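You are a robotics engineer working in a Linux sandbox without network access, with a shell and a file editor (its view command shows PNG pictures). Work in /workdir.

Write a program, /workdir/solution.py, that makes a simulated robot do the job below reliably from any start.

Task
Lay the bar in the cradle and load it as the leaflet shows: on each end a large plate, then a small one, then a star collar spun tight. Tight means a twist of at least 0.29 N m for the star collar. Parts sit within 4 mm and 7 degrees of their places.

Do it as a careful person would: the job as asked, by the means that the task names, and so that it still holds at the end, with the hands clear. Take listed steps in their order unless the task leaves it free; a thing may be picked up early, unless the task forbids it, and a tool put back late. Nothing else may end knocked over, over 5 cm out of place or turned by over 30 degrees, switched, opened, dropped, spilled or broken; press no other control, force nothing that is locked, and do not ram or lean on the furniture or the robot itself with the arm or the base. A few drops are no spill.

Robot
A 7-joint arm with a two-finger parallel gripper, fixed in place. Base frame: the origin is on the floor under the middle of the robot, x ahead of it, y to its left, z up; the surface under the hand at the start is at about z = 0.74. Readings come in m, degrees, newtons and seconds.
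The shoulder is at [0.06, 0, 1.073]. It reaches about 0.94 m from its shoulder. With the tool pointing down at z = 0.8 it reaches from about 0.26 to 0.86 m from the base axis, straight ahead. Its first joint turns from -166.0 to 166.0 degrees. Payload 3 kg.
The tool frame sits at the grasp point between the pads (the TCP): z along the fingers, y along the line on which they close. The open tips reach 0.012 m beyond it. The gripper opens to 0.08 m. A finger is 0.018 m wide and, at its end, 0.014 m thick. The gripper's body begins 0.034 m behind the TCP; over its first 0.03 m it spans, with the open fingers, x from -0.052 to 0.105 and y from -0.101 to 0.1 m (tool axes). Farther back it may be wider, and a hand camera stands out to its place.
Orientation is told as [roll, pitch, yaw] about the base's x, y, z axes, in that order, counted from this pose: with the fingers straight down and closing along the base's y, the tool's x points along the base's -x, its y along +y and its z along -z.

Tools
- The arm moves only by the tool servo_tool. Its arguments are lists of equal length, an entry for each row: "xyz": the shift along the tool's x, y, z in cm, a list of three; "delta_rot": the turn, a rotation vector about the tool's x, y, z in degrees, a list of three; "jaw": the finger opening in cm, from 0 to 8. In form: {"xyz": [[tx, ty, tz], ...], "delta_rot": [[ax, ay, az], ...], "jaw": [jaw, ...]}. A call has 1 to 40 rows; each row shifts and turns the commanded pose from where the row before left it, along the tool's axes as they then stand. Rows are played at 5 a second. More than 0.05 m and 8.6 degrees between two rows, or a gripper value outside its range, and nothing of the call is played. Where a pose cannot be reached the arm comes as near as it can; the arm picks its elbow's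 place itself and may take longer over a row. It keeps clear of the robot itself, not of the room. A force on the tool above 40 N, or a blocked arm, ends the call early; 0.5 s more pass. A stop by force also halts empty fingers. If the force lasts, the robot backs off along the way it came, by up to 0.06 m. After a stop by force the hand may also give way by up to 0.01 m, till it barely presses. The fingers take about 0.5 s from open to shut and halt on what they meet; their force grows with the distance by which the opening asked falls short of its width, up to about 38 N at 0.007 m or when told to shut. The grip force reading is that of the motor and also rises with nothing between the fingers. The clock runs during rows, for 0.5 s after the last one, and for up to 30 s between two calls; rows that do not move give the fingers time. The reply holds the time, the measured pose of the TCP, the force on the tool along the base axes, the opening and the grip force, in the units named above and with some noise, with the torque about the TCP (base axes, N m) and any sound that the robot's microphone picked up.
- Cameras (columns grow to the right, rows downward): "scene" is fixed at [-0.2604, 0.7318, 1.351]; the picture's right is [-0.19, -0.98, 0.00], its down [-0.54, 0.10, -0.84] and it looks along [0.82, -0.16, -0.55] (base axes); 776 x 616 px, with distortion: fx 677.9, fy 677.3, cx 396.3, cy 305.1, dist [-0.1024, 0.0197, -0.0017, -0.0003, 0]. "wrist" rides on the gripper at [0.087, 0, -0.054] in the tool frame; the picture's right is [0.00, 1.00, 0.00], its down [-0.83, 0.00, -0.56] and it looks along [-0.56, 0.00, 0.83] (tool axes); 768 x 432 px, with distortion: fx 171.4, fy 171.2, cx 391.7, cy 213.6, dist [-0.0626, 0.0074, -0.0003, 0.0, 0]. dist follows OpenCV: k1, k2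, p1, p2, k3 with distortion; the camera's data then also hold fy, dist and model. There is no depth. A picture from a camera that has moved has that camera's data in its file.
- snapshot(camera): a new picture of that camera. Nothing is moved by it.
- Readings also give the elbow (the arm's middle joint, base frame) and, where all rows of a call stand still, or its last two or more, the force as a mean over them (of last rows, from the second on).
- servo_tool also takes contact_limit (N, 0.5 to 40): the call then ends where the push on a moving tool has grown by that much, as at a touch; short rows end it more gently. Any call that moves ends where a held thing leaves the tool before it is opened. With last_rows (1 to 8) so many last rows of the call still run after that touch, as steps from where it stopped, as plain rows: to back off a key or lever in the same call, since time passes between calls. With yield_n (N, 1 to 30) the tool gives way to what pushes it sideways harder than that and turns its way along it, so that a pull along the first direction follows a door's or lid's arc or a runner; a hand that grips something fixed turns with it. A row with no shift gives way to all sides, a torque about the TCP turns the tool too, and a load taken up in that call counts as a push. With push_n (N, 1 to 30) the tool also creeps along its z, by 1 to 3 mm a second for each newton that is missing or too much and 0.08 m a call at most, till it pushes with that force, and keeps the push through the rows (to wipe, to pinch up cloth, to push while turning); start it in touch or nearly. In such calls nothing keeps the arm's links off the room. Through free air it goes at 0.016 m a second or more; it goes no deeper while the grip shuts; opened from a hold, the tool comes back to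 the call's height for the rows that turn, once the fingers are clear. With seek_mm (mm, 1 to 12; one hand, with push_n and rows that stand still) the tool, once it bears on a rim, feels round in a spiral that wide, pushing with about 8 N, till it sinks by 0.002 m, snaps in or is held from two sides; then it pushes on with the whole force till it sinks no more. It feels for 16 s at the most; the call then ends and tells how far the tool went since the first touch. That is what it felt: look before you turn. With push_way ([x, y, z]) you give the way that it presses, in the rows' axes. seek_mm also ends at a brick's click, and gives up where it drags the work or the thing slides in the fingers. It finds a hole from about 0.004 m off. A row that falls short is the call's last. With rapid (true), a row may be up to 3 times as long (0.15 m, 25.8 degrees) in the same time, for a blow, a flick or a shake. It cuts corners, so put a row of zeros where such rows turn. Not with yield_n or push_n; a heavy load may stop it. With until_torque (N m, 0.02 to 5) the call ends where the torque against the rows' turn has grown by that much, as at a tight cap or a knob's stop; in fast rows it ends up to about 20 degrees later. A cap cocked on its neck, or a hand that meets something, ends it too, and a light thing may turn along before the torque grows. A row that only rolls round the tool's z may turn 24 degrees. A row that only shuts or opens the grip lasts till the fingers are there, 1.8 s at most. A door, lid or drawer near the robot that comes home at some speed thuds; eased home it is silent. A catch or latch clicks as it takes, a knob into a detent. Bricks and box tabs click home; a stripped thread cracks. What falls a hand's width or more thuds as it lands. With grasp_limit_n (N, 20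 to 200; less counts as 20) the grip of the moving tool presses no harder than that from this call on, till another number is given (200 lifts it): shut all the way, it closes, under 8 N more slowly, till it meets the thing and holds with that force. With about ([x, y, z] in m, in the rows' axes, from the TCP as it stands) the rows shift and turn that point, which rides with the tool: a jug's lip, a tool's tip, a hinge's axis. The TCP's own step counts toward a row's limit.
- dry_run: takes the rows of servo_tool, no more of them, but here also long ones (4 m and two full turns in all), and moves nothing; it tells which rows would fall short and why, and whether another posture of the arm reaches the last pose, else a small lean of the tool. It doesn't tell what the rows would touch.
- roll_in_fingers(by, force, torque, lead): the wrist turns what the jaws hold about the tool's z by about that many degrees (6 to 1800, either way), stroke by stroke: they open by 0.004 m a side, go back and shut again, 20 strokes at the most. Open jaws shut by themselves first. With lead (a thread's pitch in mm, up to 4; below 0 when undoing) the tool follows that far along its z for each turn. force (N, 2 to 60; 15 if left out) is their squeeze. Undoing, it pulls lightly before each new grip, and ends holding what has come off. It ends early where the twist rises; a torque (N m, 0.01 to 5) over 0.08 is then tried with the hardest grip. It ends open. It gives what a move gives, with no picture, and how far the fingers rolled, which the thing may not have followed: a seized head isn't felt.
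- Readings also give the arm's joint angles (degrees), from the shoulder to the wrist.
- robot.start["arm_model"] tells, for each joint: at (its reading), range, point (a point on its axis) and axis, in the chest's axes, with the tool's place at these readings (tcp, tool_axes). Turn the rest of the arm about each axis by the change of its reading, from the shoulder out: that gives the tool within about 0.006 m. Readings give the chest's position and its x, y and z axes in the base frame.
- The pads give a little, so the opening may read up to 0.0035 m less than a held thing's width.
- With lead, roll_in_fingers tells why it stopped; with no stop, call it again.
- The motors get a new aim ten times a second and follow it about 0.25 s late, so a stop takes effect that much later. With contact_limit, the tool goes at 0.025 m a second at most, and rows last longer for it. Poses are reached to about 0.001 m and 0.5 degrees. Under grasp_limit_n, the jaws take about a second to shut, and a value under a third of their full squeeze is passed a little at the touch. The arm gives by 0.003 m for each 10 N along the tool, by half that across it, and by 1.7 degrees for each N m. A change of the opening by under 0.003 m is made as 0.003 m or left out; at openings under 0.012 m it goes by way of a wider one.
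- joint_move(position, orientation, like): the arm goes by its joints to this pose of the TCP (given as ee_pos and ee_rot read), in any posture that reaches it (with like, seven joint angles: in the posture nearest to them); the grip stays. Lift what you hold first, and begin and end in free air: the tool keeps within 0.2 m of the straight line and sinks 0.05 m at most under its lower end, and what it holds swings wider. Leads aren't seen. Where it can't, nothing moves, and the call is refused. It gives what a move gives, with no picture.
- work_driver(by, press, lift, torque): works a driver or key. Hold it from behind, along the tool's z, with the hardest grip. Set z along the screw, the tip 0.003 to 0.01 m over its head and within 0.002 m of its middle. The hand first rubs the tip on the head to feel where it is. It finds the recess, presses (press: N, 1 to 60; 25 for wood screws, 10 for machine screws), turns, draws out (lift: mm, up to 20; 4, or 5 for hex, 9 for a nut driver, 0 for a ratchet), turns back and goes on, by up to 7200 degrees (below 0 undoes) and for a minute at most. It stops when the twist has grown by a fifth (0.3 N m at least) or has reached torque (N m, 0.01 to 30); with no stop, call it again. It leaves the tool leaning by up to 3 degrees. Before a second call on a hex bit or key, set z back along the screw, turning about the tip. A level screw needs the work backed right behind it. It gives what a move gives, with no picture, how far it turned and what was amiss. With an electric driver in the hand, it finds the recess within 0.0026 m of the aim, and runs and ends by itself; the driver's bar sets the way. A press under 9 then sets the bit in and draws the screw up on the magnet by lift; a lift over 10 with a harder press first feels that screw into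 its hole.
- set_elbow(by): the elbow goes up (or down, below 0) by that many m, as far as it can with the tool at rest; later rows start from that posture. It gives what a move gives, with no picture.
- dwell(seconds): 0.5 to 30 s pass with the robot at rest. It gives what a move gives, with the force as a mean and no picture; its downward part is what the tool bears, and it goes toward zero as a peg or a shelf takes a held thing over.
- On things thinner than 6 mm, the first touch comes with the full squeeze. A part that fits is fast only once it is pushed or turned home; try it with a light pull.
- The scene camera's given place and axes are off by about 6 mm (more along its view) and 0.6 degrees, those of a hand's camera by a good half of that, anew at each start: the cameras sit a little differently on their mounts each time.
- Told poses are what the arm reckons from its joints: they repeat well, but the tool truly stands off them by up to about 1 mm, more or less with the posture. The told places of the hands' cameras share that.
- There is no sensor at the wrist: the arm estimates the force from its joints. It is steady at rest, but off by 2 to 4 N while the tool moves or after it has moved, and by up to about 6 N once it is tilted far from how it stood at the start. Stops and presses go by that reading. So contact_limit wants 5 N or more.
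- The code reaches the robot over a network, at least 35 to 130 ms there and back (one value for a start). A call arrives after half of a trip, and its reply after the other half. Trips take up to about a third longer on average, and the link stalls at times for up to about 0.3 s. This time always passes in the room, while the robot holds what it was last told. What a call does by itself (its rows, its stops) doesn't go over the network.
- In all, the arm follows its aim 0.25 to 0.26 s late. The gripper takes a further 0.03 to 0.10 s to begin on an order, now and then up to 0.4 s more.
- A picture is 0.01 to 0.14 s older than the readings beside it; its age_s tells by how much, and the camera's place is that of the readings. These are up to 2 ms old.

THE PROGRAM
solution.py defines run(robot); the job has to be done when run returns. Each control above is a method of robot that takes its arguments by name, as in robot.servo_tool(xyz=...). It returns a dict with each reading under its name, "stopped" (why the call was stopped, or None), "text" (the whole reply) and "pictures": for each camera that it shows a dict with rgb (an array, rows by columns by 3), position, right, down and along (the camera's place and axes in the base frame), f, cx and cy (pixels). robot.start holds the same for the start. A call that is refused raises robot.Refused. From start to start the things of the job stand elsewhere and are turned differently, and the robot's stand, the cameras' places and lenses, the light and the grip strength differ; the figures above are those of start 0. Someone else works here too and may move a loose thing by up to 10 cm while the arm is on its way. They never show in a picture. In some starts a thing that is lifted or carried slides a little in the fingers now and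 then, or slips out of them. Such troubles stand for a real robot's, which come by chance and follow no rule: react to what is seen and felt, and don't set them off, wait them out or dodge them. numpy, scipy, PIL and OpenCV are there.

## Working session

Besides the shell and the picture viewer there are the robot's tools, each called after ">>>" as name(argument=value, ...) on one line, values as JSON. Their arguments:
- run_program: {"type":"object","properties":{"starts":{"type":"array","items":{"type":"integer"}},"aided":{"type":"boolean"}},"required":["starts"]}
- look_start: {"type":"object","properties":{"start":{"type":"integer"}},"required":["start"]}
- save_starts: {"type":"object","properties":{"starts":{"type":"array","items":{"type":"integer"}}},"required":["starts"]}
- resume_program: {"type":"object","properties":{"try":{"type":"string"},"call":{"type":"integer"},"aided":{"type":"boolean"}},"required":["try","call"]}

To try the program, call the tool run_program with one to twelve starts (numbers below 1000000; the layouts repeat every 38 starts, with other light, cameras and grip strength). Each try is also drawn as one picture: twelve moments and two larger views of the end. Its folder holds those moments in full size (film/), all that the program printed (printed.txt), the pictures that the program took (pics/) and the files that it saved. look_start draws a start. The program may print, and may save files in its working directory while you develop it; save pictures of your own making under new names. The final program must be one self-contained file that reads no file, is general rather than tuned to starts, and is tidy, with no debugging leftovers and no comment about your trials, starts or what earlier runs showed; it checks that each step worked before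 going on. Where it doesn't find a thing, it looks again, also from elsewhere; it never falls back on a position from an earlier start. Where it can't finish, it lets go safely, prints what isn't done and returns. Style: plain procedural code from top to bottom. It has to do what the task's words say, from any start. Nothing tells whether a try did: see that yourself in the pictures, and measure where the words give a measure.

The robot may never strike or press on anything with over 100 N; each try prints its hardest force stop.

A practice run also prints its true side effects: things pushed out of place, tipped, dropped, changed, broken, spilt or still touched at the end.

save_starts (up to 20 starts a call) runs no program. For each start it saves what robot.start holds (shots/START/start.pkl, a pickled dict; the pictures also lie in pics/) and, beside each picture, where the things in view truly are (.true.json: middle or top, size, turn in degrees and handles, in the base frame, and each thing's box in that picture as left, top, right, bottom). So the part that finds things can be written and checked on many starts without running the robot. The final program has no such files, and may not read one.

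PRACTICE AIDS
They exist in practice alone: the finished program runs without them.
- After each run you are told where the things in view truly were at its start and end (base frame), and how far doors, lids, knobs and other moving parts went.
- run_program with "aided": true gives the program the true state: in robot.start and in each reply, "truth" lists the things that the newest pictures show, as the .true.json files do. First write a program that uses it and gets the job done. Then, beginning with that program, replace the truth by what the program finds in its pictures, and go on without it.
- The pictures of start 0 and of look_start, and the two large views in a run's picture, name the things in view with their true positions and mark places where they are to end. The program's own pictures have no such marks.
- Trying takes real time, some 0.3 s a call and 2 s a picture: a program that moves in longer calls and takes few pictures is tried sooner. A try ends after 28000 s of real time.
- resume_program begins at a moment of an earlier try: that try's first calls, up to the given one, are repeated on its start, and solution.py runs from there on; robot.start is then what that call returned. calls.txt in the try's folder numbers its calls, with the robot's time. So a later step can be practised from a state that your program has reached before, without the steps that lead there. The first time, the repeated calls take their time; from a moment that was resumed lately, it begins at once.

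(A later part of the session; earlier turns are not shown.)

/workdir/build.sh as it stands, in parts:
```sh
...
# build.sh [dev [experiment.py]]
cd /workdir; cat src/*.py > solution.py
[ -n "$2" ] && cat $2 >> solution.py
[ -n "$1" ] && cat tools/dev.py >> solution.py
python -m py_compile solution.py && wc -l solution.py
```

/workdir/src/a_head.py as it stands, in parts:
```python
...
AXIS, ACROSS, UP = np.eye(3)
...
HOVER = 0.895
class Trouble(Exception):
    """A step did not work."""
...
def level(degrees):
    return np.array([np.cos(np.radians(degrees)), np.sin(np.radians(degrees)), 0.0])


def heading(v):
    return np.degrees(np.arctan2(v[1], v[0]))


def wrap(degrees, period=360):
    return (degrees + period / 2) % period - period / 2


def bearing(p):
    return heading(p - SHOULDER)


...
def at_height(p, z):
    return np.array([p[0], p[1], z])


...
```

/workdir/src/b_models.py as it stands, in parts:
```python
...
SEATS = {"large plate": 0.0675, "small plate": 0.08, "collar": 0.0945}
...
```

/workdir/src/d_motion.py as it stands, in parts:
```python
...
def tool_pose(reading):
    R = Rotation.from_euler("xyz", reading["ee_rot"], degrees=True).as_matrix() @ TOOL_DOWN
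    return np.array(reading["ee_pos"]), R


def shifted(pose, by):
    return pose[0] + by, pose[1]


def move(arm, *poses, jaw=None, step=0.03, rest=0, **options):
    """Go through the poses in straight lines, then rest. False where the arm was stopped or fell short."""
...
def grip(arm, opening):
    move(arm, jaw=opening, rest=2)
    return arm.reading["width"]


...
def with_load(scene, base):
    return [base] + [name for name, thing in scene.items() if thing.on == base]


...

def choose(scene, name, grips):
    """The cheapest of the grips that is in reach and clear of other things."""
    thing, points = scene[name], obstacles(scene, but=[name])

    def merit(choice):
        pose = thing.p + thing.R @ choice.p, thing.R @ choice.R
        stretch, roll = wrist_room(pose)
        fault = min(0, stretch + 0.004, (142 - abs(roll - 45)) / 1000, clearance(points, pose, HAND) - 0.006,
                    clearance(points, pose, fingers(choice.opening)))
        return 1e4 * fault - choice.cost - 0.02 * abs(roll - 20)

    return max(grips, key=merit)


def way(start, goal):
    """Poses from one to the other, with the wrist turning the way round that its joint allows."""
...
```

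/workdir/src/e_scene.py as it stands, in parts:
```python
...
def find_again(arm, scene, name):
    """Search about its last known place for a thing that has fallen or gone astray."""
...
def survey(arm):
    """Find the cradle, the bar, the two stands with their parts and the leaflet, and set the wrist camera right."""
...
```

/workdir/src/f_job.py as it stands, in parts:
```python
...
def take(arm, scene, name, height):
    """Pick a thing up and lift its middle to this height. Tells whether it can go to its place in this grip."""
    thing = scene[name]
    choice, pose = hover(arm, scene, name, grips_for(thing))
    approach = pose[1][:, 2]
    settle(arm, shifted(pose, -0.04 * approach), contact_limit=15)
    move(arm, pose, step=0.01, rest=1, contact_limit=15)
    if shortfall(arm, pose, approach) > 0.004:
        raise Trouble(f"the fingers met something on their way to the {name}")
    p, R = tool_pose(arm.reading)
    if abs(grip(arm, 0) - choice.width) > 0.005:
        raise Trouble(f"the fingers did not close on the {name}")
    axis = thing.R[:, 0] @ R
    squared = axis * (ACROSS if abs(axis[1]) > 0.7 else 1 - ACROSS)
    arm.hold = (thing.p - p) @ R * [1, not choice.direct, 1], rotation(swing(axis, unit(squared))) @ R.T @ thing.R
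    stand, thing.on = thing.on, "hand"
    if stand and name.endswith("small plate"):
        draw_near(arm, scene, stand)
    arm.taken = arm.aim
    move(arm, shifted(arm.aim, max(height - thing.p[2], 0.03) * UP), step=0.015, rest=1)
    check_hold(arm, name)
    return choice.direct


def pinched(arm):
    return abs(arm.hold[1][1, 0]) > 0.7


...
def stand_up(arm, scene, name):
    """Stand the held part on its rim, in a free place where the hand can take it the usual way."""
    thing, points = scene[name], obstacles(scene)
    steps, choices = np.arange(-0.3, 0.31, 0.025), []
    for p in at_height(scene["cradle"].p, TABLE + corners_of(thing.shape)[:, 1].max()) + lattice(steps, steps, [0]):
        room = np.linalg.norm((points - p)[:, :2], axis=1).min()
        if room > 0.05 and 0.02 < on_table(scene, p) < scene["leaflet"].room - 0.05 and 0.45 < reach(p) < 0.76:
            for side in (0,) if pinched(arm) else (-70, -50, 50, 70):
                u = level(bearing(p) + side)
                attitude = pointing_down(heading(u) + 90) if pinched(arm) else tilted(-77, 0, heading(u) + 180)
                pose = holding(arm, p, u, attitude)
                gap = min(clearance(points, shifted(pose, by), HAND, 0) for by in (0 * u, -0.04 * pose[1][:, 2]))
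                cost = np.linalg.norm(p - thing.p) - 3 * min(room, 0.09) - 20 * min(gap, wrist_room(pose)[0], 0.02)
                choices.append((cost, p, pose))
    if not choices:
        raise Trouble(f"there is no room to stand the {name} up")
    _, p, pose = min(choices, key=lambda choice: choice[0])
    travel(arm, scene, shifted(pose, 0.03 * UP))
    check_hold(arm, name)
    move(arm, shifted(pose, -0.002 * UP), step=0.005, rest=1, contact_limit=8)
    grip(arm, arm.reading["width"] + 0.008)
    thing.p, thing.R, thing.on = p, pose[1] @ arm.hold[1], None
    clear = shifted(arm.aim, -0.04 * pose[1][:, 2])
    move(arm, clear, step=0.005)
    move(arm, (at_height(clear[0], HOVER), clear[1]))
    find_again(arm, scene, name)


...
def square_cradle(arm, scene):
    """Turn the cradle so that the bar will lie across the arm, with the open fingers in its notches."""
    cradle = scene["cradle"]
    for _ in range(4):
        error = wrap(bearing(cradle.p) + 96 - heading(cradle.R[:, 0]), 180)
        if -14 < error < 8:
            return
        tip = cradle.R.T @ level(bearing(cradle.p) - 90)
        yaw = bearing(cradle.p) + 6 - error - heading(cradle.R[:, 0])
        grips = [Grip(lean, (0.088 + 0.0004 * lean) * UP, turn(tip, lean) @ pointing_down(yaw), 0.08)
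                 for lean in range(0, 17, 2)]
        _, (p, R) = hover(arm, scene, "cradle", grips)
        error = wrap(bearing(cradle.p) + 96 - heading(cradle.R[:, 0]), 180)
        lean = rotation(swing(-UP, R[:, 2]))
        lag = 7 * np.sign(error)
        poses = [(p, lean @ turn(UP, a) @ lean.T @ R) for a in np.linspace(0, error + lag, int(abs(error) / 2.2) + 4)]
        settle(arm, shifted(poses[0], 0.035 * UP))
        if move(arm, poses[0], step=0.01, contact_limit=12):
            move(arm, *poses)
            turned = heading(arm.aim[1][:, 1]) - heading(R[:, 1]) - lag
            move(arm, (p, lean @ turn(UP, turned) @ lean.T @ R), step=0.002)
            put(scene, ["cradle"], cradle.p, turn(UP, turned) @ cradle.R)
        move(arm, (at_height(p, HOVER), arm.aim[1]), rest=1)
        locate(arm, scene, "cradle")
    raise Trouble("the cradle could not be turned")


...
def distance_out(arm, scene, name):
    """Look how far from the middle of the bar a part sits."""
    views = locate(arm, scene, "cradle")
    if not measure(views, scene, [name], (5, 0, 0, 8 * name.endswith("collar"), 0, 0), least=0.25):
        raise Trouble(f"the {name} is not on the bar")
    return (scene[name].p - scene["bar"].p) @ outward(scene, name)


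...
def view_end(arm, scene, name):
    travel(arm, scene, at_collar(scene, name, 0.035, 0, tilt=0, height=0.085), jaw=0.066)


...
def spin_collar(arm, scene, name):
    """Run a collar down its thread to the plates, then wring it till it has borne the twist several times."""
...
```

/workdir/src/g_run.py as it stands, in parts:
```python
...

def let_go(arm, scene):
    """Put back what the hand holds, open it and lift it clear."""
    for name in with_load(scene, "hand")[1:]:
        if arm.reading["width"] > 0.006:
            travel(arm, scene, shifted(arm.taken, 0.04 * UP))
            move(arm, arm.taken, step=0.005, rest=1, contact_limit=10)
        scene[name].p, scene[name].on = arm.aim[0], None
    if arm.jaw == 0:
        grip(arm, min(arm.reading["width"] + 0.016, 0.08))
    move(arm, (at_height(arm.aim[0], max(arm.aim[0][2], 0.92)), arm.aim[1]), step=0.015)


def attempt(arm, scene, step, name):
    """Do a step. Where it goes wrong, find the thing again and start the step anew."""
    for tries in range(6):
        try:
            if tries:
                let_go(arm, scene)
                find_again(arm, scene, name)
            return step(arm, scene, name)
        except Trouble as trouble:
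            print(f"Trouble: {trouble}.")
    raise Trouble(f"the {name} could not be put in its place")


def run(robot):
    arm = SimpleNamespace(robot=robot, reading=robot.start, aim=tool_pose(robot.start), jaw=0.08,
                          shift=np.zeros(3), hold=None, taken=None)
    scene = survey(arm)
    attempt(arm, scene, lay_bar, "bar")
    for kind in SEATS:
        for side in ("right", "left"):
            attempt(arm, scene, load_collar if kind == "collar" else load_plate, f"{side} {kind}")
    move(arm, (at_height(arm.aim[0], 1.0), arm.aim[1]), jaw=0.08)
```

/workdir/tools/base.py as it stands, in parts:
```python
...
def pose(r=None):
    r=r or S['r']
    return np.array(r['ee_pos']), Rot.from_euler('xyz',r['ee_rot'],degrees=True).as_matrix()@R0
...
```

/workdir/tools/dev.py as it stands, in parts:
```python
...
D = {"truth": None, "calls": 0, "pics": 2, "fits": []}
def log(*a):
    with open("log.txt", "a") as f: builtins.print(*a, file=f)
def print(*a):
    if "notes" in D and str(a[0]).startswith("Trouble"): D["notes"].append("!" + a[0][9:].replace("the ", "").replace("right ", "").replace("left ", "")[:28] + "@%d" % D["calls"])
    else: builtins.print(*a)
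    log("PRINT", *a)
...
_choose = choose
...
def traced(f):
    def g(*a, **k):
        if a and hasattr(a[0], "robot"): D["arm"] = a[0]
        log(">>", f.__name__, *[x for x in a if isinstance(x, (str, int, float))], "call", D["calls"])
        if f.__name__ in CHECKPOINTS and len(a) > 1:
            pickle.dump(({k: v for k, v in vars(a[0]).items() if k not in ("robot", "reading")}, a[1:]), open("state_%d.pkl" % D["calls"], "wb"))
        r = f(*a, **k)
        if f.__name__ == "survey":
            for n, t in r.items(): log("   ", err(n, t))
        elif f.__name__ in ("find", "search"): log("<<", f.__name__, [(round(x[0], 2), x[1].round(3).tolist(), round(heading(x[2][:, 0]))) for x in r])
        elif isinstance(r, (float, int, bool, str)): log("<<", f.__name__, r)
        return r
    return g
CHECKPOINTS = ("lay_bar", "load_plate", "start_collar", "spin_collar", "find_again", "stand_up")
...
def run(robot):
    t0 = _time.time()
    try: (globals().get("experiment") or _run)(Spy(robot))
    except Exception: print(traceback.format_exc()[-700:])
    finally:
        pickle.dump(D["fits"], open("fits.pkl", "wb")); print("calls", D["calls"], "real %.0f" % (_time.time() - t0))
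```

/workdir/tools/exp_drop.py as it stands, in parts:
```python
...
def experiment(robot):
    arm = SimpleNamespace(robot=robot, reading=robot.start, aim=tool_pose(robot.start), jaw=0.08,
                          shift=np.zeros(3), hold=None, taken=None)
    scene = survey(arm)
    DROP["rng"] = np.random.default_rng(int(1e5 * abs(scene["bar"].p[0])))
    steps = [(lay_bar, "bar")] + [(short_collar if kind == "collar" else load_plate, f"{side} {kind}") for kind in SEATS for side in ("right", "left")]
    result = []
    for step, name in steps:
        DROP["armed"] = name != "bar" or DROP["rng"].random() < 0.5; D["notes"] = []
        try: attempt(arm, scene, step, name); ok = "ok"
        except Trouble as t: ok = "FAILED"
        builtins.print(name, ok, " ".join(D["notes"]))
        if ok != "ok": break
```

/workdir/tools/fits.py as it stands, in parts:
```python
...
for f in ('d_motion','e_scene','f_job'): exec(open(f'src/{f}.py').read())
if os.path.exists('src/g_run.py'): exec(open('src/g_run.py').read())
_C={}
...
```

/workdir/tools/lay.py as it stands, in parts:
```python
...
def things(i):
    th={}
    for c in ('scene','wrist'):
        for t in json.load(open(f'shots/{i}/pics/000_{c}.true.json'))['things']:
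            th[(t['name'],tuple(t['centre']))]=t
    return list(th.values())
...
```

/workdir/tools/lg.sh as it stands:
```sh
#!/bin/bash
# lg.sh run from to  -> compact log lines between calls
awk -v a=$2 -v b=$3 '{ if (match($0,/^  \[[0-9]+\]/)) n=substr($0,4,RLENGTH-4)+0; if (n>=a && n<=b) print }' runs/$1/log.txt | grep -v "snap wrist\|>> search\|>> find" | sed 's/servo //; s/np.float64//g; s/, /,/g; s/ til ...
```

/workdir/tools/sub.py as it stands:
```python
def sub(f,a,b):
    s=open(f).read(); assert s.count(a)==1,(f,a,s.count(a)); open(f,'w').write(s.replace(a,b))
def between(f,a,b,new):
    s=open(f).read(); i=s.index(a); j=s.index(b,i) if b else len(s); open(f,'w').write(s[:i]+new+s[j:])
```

View /workdir/runs/037_start22/film.png

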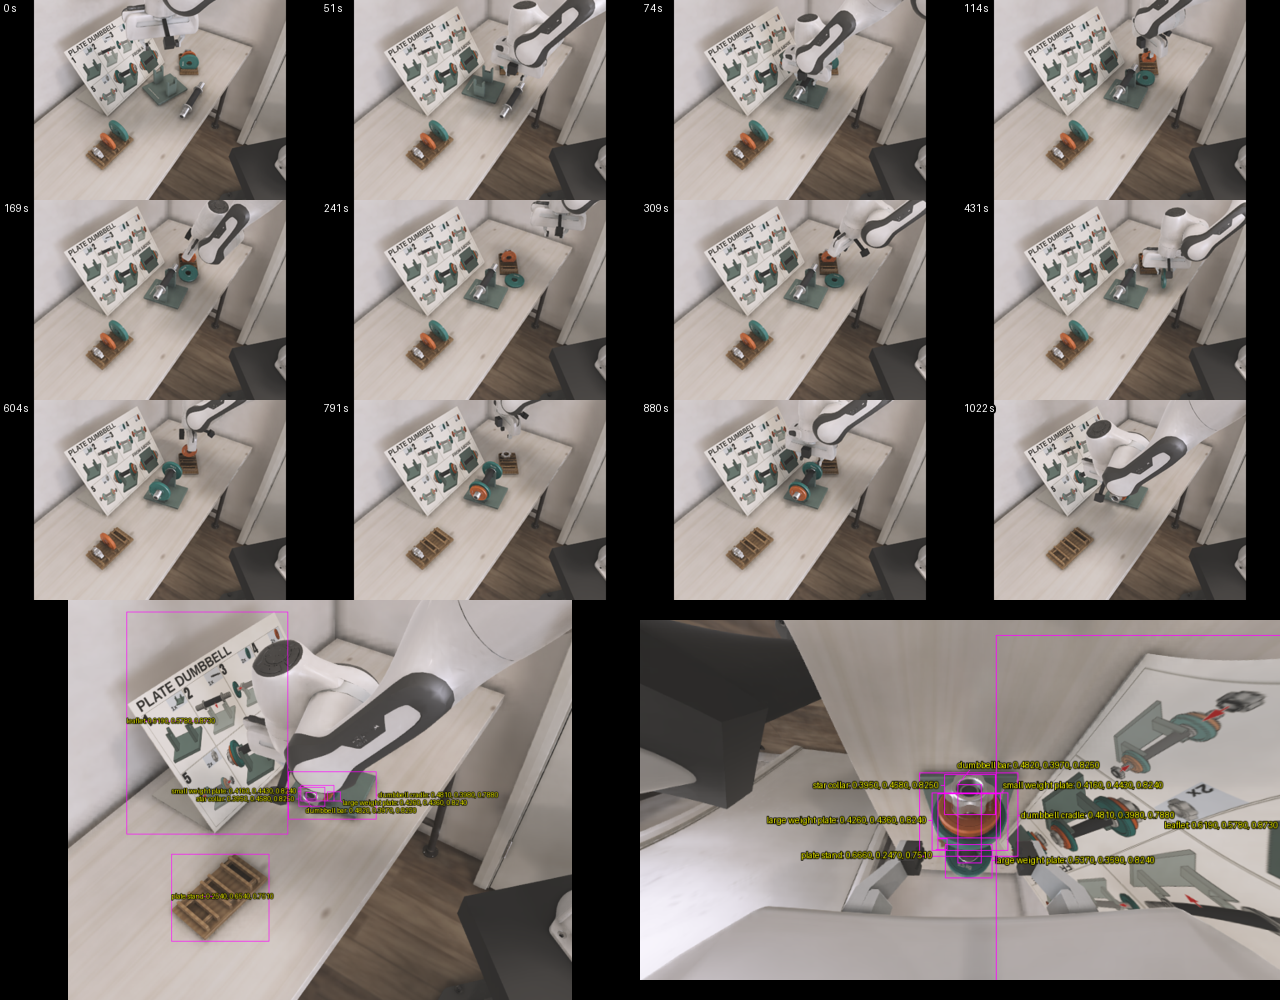

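```bash
cd /workdir && for r in runs/036_* runs/037_*; do echo -n "$(basename $r): "; grep -c "STOP.*above\|STOP.*40 N\|STOP.*limit" $r/log.txt | tr '\n' ' '; grep "STOP" $r/log.txt | grep -v "as much as was asked\|left the tool" | head -2 | sed 's/.*\(\[[0-9]*\] servo n[0-9]*\).*F \(\[[^]]*\]\).*STOP/\1 \2/' | cut -c1-150 | tr '\n' '|'; echo; done; tools/lg.sh 037_start22 6 24 210
```

```text
036_start0: 1 [12] servo n28 [-1.8, 0.9, 0.6] stopped in row 28: the force on the tool passed its limit at 40 N (the readings are from after the stop); the commande|
036_start1: 0 
036_start10: 1 [12] servo n40 [1.2, -0.1, 1.4] stopped in row 19: the force on the tool passed its limit at 40 N (the readings are from after the stop); the commande|
036_start13: 1 [12] servo n32 [1.5, 1.8, 0.5] stopped in row 26: the force on the tool passed its limit at 40 N (the readings are from after the stop); the commanded|
036_start14: 0 
036_start19: 1 [12] servo n32 [0.1, -2.1, -0.2] stopped in row 27: the force on the tool passed its limit at 40 N (the readings are from after the stop); the command|
036_start20: 1 [12] servo n40 [0.7, -1.2, -0.8] stopped in row 23: the force on the tool passed its limit at 40 N (the readings are from after the stop); the command|
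036_start26: 0 
036_start3: 2 [12] servo n35 [0.1, 0.5, -1.2] stopped in row 21: the force on the tool passed its limit at 40 N (the readings are from after the stop); the commande|[21] servo n20 [-1.5, -1.1, 0.6] stopped in row 12: the force on the tool passed its limit at 40 N (the readings are from after the stop); the command|
036_start31: 0 
036_start35: 0 
036_start8: 1 [12] servo n40 [1.3, 3.4, -1.8] stopped in row 40: the force on the tool passed its limit at 40 N (the readings are from after the stop); the commande|
037_start12: 2 [12] servo n35 [-0.4, 1.4, 0.5] stopped in row 35: the force on the tool passed its limit at 40 N (the readings are from after the stop); the commande|[236] servo n6 [-0.4, 1.3, -0.1] stopped in row 6: the arm was blocked (forearm on something outside); the commanded pose is now the measured one the |
037_start15: 0 
037_start21: 0 
037_start22: 2 [12] servo n34 [-0.9, 1.4, 0.4] stopped in row 26: the force on the tool passed its limit at 40 N (the readings are from after the stop); the commande|[21] servo n15 [0.0, -0.6, 0.5] stopped in row 14: the force on the tool passed its limit at 40 N (the readings are from after the stop); the commande|
037_start24: 1 [12] servo n33 [1.8, 0.6, 0.0] stopped in row 18: the force on the tool passed its limit at 40 N (the readings are from after the stop); the commanded|
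037_start27: 0 
037_start28: 1 [12] servo n25 [1.1, -0.3, -0.6] stopped in row 18: the force on the tool passed its limit at 40 N (the readings are from after the stop); the command|
037_start29: 1 [12] servo n21 [-0.3, -1.7, -1.3] stopped in row 19: the force on the tool passed its limit at 40 N (the readings are from after the stop); the comman|
<< search [((0.73),[0.51,0.4,0.74],20),((0.21),[0.702,0.388,0.74],50)]
<< find [((0.94),[0.512,0.399,0.74],25)]
<< search [((0.86),[0.412,0.296,0.762],140),((0.47),[0.688,0.482,0.762],140),((0.4),[0.616,0.632,0.762],110),((0.17),[0.898,0.392,0.762],20),((0.16),[0.316,0.182,0.762],90)]
<< find [((0.75),[0.413,0.297,0.762],140),((0.43),[0.615,0.635,0.762],113)]
<< search [((0.66),[0.286,0.614,0.794],130),((0.65),[0.61,0.26,0.794],-10),((0.14),[0.556,0.62,0.794],140)]
<< find [((0.87),[0.287,0.616,0.794],130),((0.68),[0.611,0.261,0.794],-15)]
    cradle err ax 1.3 lat -0.1 z 0.0 yaw -0.5
    bar err ax -1.0 lat 0.0 z 0.0 yaw 0.3
    right stand err ax -0.7 lat -1.0 z 0.0 yaw -3.1
    right large plate err ax -1.0 lat -0.5 z -0.0 yaw -3.1
    right small plate err ax -0.9 lat -0.0 z 0.0 yaw -3.1
    right collar err ax -0.5 lat -4.6 z 0.0 yaw -87.1
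    left stand err ax 0.6 lat -0.1 z 0.0 yaw -0.3
    left large plate err ax 0.6 lat -1.7 z -0.0 yaw -1.3
    left small plate err ax 0.5 lat 1.3 z -0.0 yaw -0.3
    left collar err ax 0.1 lat -0.8 z -0.0 yaw -84.3
    leaflet err ax -0.1 lat -105.7 z -133.0 yaw 85.9
>> lay_bar bar call 6
CHOOSE cradle None cost 0 hand 51.5 fingers 76.0 stretch 0.191 roll 73 lean 0
  [7] n10 j8.0 t22 p [0.5121,0.3994,0.8947] [0.1,-0.2,114.4] F [-0.8,0.7,1.3] w 0.0801 0.1 q [50,23,-8,115,5,42,-76]  
MEASURE#0 True 0.90 moved 1.6 cradle err ax -0.1 lat 0.7 z 0.0 yaw -0.1
  [9] n3 j8.0 t23 p [0.5108,0.4004,0.8637] [-0.2,0.2,114.9] F [1.2,0.4,0.4] w 0.0801 0.1 q [49,26,-8,116,5,38,-77]  
  [10] n2 j8.0 t24 p [0.5108,0.3992,0.863] [0.2,-0.1,114.9] F [0.4,0.3,-0.1] w 0.0801 0.1 q [49,26,-8,116,6,38,-77]  
  [11] n4 j8.0 t26 p [0.5107,0.3998,0.828] [0.2,-0.1,114.8] F [0.9,1.3,0.2] w 0.0801 0.1 q [48,30,-7,116,6,35,-77]  
  [12] n34 j8.0 t32 p [0.5107,0.4017,0.8331] [0.1,-0.3,67.5] F [-0.9,1.4,0.4] w 0.0801 0.1 q [57,31,-16,115,14,36,-35] STOP row 26: the force on the tool passed its limit at 40 N 
  [13] n3 j8.0 t33 p [0.5111,0.3996,0.8293] [0.0,0.2,73.8] F [0.0,0.9,0.4] w 0.0801 0.0 q [56,31,-15,115,13,36,-41]  
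  [14] n4 j8.0 t34 p [0.5112,0.3993,0.8956] [0.0,0.2,73.7] F [1.4,1.2,-0.2] w 0.0801 0.0 q [57,23,-16,115,9,42,-38]  
MEASURE#1 True 0.96 moved 2.9 cradle err ax 0.7 lat 0.5 z 0.0 yaw 0.2
CHOOSE cradle None cost 0 hand 71.0 fingers 76.0 stretch 0.190 roll 31 lean 0
  [16] n4 j8.0 t36 p [0.5117,0.4023,0.8951] [0.0,0.2,72.7] F [-0.9,-0.5,-1.4] w 0.0801 0.0 q [57,24,-16,115,9,43,-37]  
MEASURE#2 True 0.95 moved 0.2 cradle err ax 0.5 lat 0.4 z 0.0 yaw 0.1
  [18] n3 j8.0 t38 p [0.5119,0.4027,0.8636] [0.1,-0.4,72.7] F [0.3,1.4,-0.8] w 0.0801 0.0 q [56,27,-15,115,11,39,-38]  
  [19] n2 j8.0 t39 p [0.5121,0.4023,0.8628] [0.0,0.1,73.2] F [1.0,1.6,-0.9] w 0.0801 0.0 q [56,27,-15,115,10,39,-38]  
  [20] n4 j8.0 t41 p [0.5109,0.4021,0.8288] [0.0,0.1,73.2] F [-0.5,-0.2,-0.2] w 0.0801 0.1 q [57,31,-15,115,13,36,-40]  
  [21] n15 j8.0 t44 p [0.5103,0.4032,0.8324] [0.6,0.1,50.5] F [0.0,-0.6,0.5] w 0.0801 0.1 q [60,31,-18,115,17,37,-20] STOP row 14: the force on the tool passed its limit at 40 N 
  [22] n3 j8.0 t45 p [0.5121,0.4025,0.8284] [0.1,-0.2,57.0] F [0.6,0.3,0.9] w 0.0801 0.0 q [58,32,-17,115,15,36,-26]  
  [23] n4 j8.0 t47 p [0.5121,0.4022,0.8958] [0.1,-0.2,56.9] F [0.0,0.5,-0.4] w 0.0801 0.1 q [60,24,-19,115,11,43,-23]  
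MEASURE#3 True 0.90 moved 1.5 cradle err ax 0.1 lat 1.0 z 0.0 yaw 0.3
>> take bar 0.865 call 24
CHOOSE bar None cost 0 hand 16.6 fingers 12.0 stretch 0.321 roll 100 lean 0
```

```bash
cd /workdir && grep -l "RESULT" runs/*/log.txt | head -20; grep -h "RESULT" $(grep -l "def experiment" runs/*/solution.py | xargs grep -l '"diag"' | sed 's/solution.py/log.txt/') 2>/dev/null | cut -c1-140 | head -40
```

```text
runs/033_start2/log.txt
runs/033_start23/log.txt
runs/033_start3/log.txt
RESULT notch 0.072 0.828 True False hand -46 turned -39 moved 2 [0.6, 0.3, -1.1] rise 4.7
RESULT notch 0.072 0.828 True False hand -48 turned -42 moved 3 [0.2, -1.0, 0.9] rise 7.6
RESULT diag 0.08 0.812 True True hand 55 turned 48 moved 4 [1.1, 0.9, 9.3] rise 3.3
RESULT diag 0.08 0.812 True False hand -35 turned -27 moved 3 [0.6, 0.7, -2.3] rise 2.8
RESULT diag 0.072 0.812 True False hand 53 turned 47 moved 1 [0.3, -0.8, 0.1] rise 3.4
RESULT diag 0.072 0.812 True False hand -26 turned -19 moved 0 [-0.5, -0.1, -0.2] rise 3.1
RESULT diag 0.08 0.824 True True hand -55 turned -47 moved 2 [-0.7, -2.0, 8.6] rise 3.3
RESULT diag 0.08 0.824 True True hand 55 turned 48 moved 3 [0.8, -1.1, 9.4] rise 3.7
RESULT notch 0.08 0.834 True True hand -54 turned -47 moved 5 [-2.3, -4.5, 18.0] rise 9.2
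RESULT notch 0.072 0.828 True False hand 43 turned 37 moved 2 [1.1, 0.7, -1.6] rise 4.0
RESULT notch 0.072 0.828 True False hand 11 turned 5 moved 1 [-0.4, -0.4, 0.4] rise 1.7
RESULT diag 0.08 0.812 True False hand 32 turned 26 moved 0 [-0.7, 0.1, -0.3] rise 2.2
RESULT diag 0.08 0.812 True True hand 55 turned 48 moved 2 [-1.8, 1.0, 9.7] rise 3.8
RESULT diag 0.072 0.812 True False hand -14 turned -7 moved 2 [-0.5, -0.5, 0.7] rise 1.3
RESULT diag 0.072 0.812 True False hand -36 turned -29 moved 5 [-0.9, 0.6, 0.7] rise 3.7
RESULT diag 0.08 0.824 True False hand -19 turned -11 moved 2 [-1.2, -0.1, 0.0] rise 1.4
RESULT diag 0.08 0.824 True False hand 45 turned 39 moved 1 [0.0, -0.6, 0.8] rise 3.2
RESULT notch 0.08 0.834 True False hand -7 turned -1 moved 0 [-1.8, 0.1, 0.2] rise 0.5
RESULT notch 0.08 0.834 True False hand -29 turned -22 moved 10 [-1.0, -0.5, 1.5] rise 3.1
RESULT notch 0.072 0.828 True False hand -46 turned -39 moved 2 [0.0, 1.4, -1.1] rise 4.3
RESULT notch 0.072 0.828 True False hand -52 turned -45 moved 4 [-0.7, 0.5, -1.2] rise 4.0
RESULT diag 0.08 0.812 True True hand 55 turned 47 moved 3 [1.9, 2.8, 8.9] rise 4.3
RESULT diag 0.08 0.812 True False hand -53 turned -46 moved 2 [-0.9, -1.0, -1.0] rise 3.2
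RESULT diag 0.072 0.812 True True hand 55 turned 49 moved 3 [2.2, -2.0, 3.3] rise 4.6
RESULT diag 0.072 0.812 True False hand -28 turned -21 moved 2 [0.1, 0.8, -0.2] rise 3.1
RESULT diag 0.08 0.824 True True hand -55 turned -47 moved 2 [-2.4, -0.6, 8.6] rise 3.9
RESULT diag 0.08 0.824 True False hand 53 turned 46 moved 1 [0.3, 0.7, -0.7] rise 4.4
RESULT notch 0.08 0.834 True True hand -55 turned -48 moved 5 [-4.5, -0.4, 14.0] rise 8.0
RESULT notch 0.08 0.834 True True hand 55 turned 49 moved 9 [0.0, -1.8, 15.7] rise 6.7
```

```bash
cd /workdir && cat > /tmp/ed.py <<'EOF'
exec(open('tools/sub.py').read())
f='src/g_run.py'
between(f,"def attempt(arm, scene, step, name):",None,'''def attempt(arm, scene, step, name):
    """Do a step. Where it goes wrong, find the thing again and start the step anew."""
    arm.misses = []
    for tries in range(7):
        try:
            if tries:
                let_go(arm, scene)
                find_again(arm, scene, name)
            return step(arm, scene, name)
        except (Trouble, arm.robot.Refused) as trouble:
            print(f"Trouble with the {name}: {trouble}.")
    raise Trouble(f"the {name} could not be put in its place")


def check_end(arm, scene, name):
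    """Look that a collar still sits against its plates, and spin it on again if not."""
    view_end(arm, scene, name)
    if distance_out(arm, scene, name) > SEATS["collar"] + 0.003:
        spin_collar(arm, scene, name)


def run(robot):
    arm = SimpleNamespace(robot=robot, reading=robot.start, aim=tool_pose(robot.start), jaw=0.08,
                          shift=np.zeros(3), hold=None, taken=None, misses=[])
    steps = [("lay", lay_bar, "bar")]
    for verb, step, kind in (("load", load_plate, "large plate"), ("load", load_plate, "small plate"),
                             ("tighten", load_collar, "collar"), ("check", check_end, "collar")):
        steps += [(verb, step, f"{side} {kind}") for side in ("right", "left")]
    scene = {}
    try:
        scene = survey(arm)
        while steps:
            attempt(arm, scene, *steps[0][1:])
            steps.pop(0)
        print("The dumbbell is loaded and both collars are tight.")
    except (Trouble, robot.Refused) as trouble:
        print(f"Stopped: {trouble}. Not done:", ", ".join(f"{verb} the {name}" for verb, _, name in steps))
    let_go(arm, scene)
    move(arm, (at_height(arm.aim[0], 1.0), arm.aim[1]), jaw=0.08)
''')
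between(f,"def let_go(arm, scene):","def attempt",'''def let_go(arm, scene):
    """Put back what the hand holds, open it and lift it clear."""
    for name in with_load(scene, "hand")[1:]:
        if arm.reading["width"] > 0.006:
            above = [(at_height(p, HOVER + 0.05), R) for p, R in (arm.aim, arm.taken)]
            move(arm, *way(*above), shifted(arm.taken, 0.04 * UP))
            move(arm, arm.taken, step=0.005, rest=1, contact_limit=10)
        scene[name].p, scene[name].on = arm.aim[0], None
    if arm.jaw == 0:
        grip(arm, min(arm.reading["width"] + 0.016, 0.08))
    move(arm, (at_height(arm.aim[0], max(arm.aim[0][2], 0.92)), arm.aim[1]), step=0.015)


''')
f='src/f_job.py'
sub(f,'''    grip(arm, arm.reading["width"] + 0.008)
    thing.p, thing.R, thing.on = p, pose[1] @ arm.hold[1], None
    clear = shifted(arm.aim, -0.04 * pose[1][:, 2])
''','''    grip(arm, arm.reading["width"] + (0.012 if pinched(arm) else 0.005))
    thing.p, thing.R, thing.on = p, pose[1] @ arm.hold[1], None
    clear = shifted(arm.aim, 0.03 * (UP if pinched(arm) else -level(heading(pose[1][:, 2]))))
''')
sub(f,'''    approach = pose[1][:, 2]
''','''    approach = pose[1][:, 2]
    arm.misses += [pose[1]] * (not thing.on)
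''')
sub(f,'''            move(arm, *poses)
            turned''','''            move(arm, *poses, contact_limit=25)
            turned''')
sub(f,'''    for _ in range(4):
        error = wrap(bearing(cradle.p) + 96''','''    for _ in range(8):
        error = wrap(bearing(cradle.p) + 96''')
sub(f,'''    arm.taken = arm.aim
''','''    arm.taken, arm.misses = arm.aim, []
''')
f='src/d_motion.py'
sub(f,'''def choose(scene, name, grips):
    """The cheapest of the grips that is in reach and clear of other things."""''','''def choose(scene, name, grips, misses):
    """The cheapest of the grips that is in reach, clear of other things and unlike the attitudes that missed."""''')
sub(f,'''        return 1e4 * fault - choice.cost - 0.02 * abs(roll - 20)''','''        alike = sum(np.trace(R.T @ pose[1]) > 2.9 for R in misses)
        return 1e4 * fault - choice.cost - 0.02 * abs(roll - 20) - 60 * alike''')
sub('src/e_scene.py','choose(scene, name, grips)','choose(scene, name, grips, arm.misses)')
f='tools/dev.py'
sub(f,'''def choose(scene, name, grips):
    g = _choose(scene, name, grips);''','''def choose(scene, name, grips, misses):
    g = _choose(scene, name, grips, misses);''')
sub(f,'''D["notes"].append("!" + a[0][9:].replace''','''D["notes"].append("!" + a[0].split(": ", 1)[1].replace''')
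sub(f,'''        elif isinstance(r, (float, int, bool, str)): log("<<", f.__name__, r)
''','''        elif isinstance(r, (float, int, bool, str)): log("<<", f.__name__, r)
        if f.__name__ == "wring_collar": D.setdefault("twists", []).append("%s%.2f" % (a[2][0], r))
''')
sub(f,'''print("calls", D["calls"], "real %.0f" % (_time.time() - t0))''','''print("calls", D["calls"], "real %.0f" % (_time.time() - t0), *D.get("twists", []))''')
sub('tools/exp_drop.py','hold=None, taken=None)','hold=None, taken=None, misses=[])')
EOF
python /tmp/ed.py && ./build.sh dev
```

```text
1268 solution.py
```

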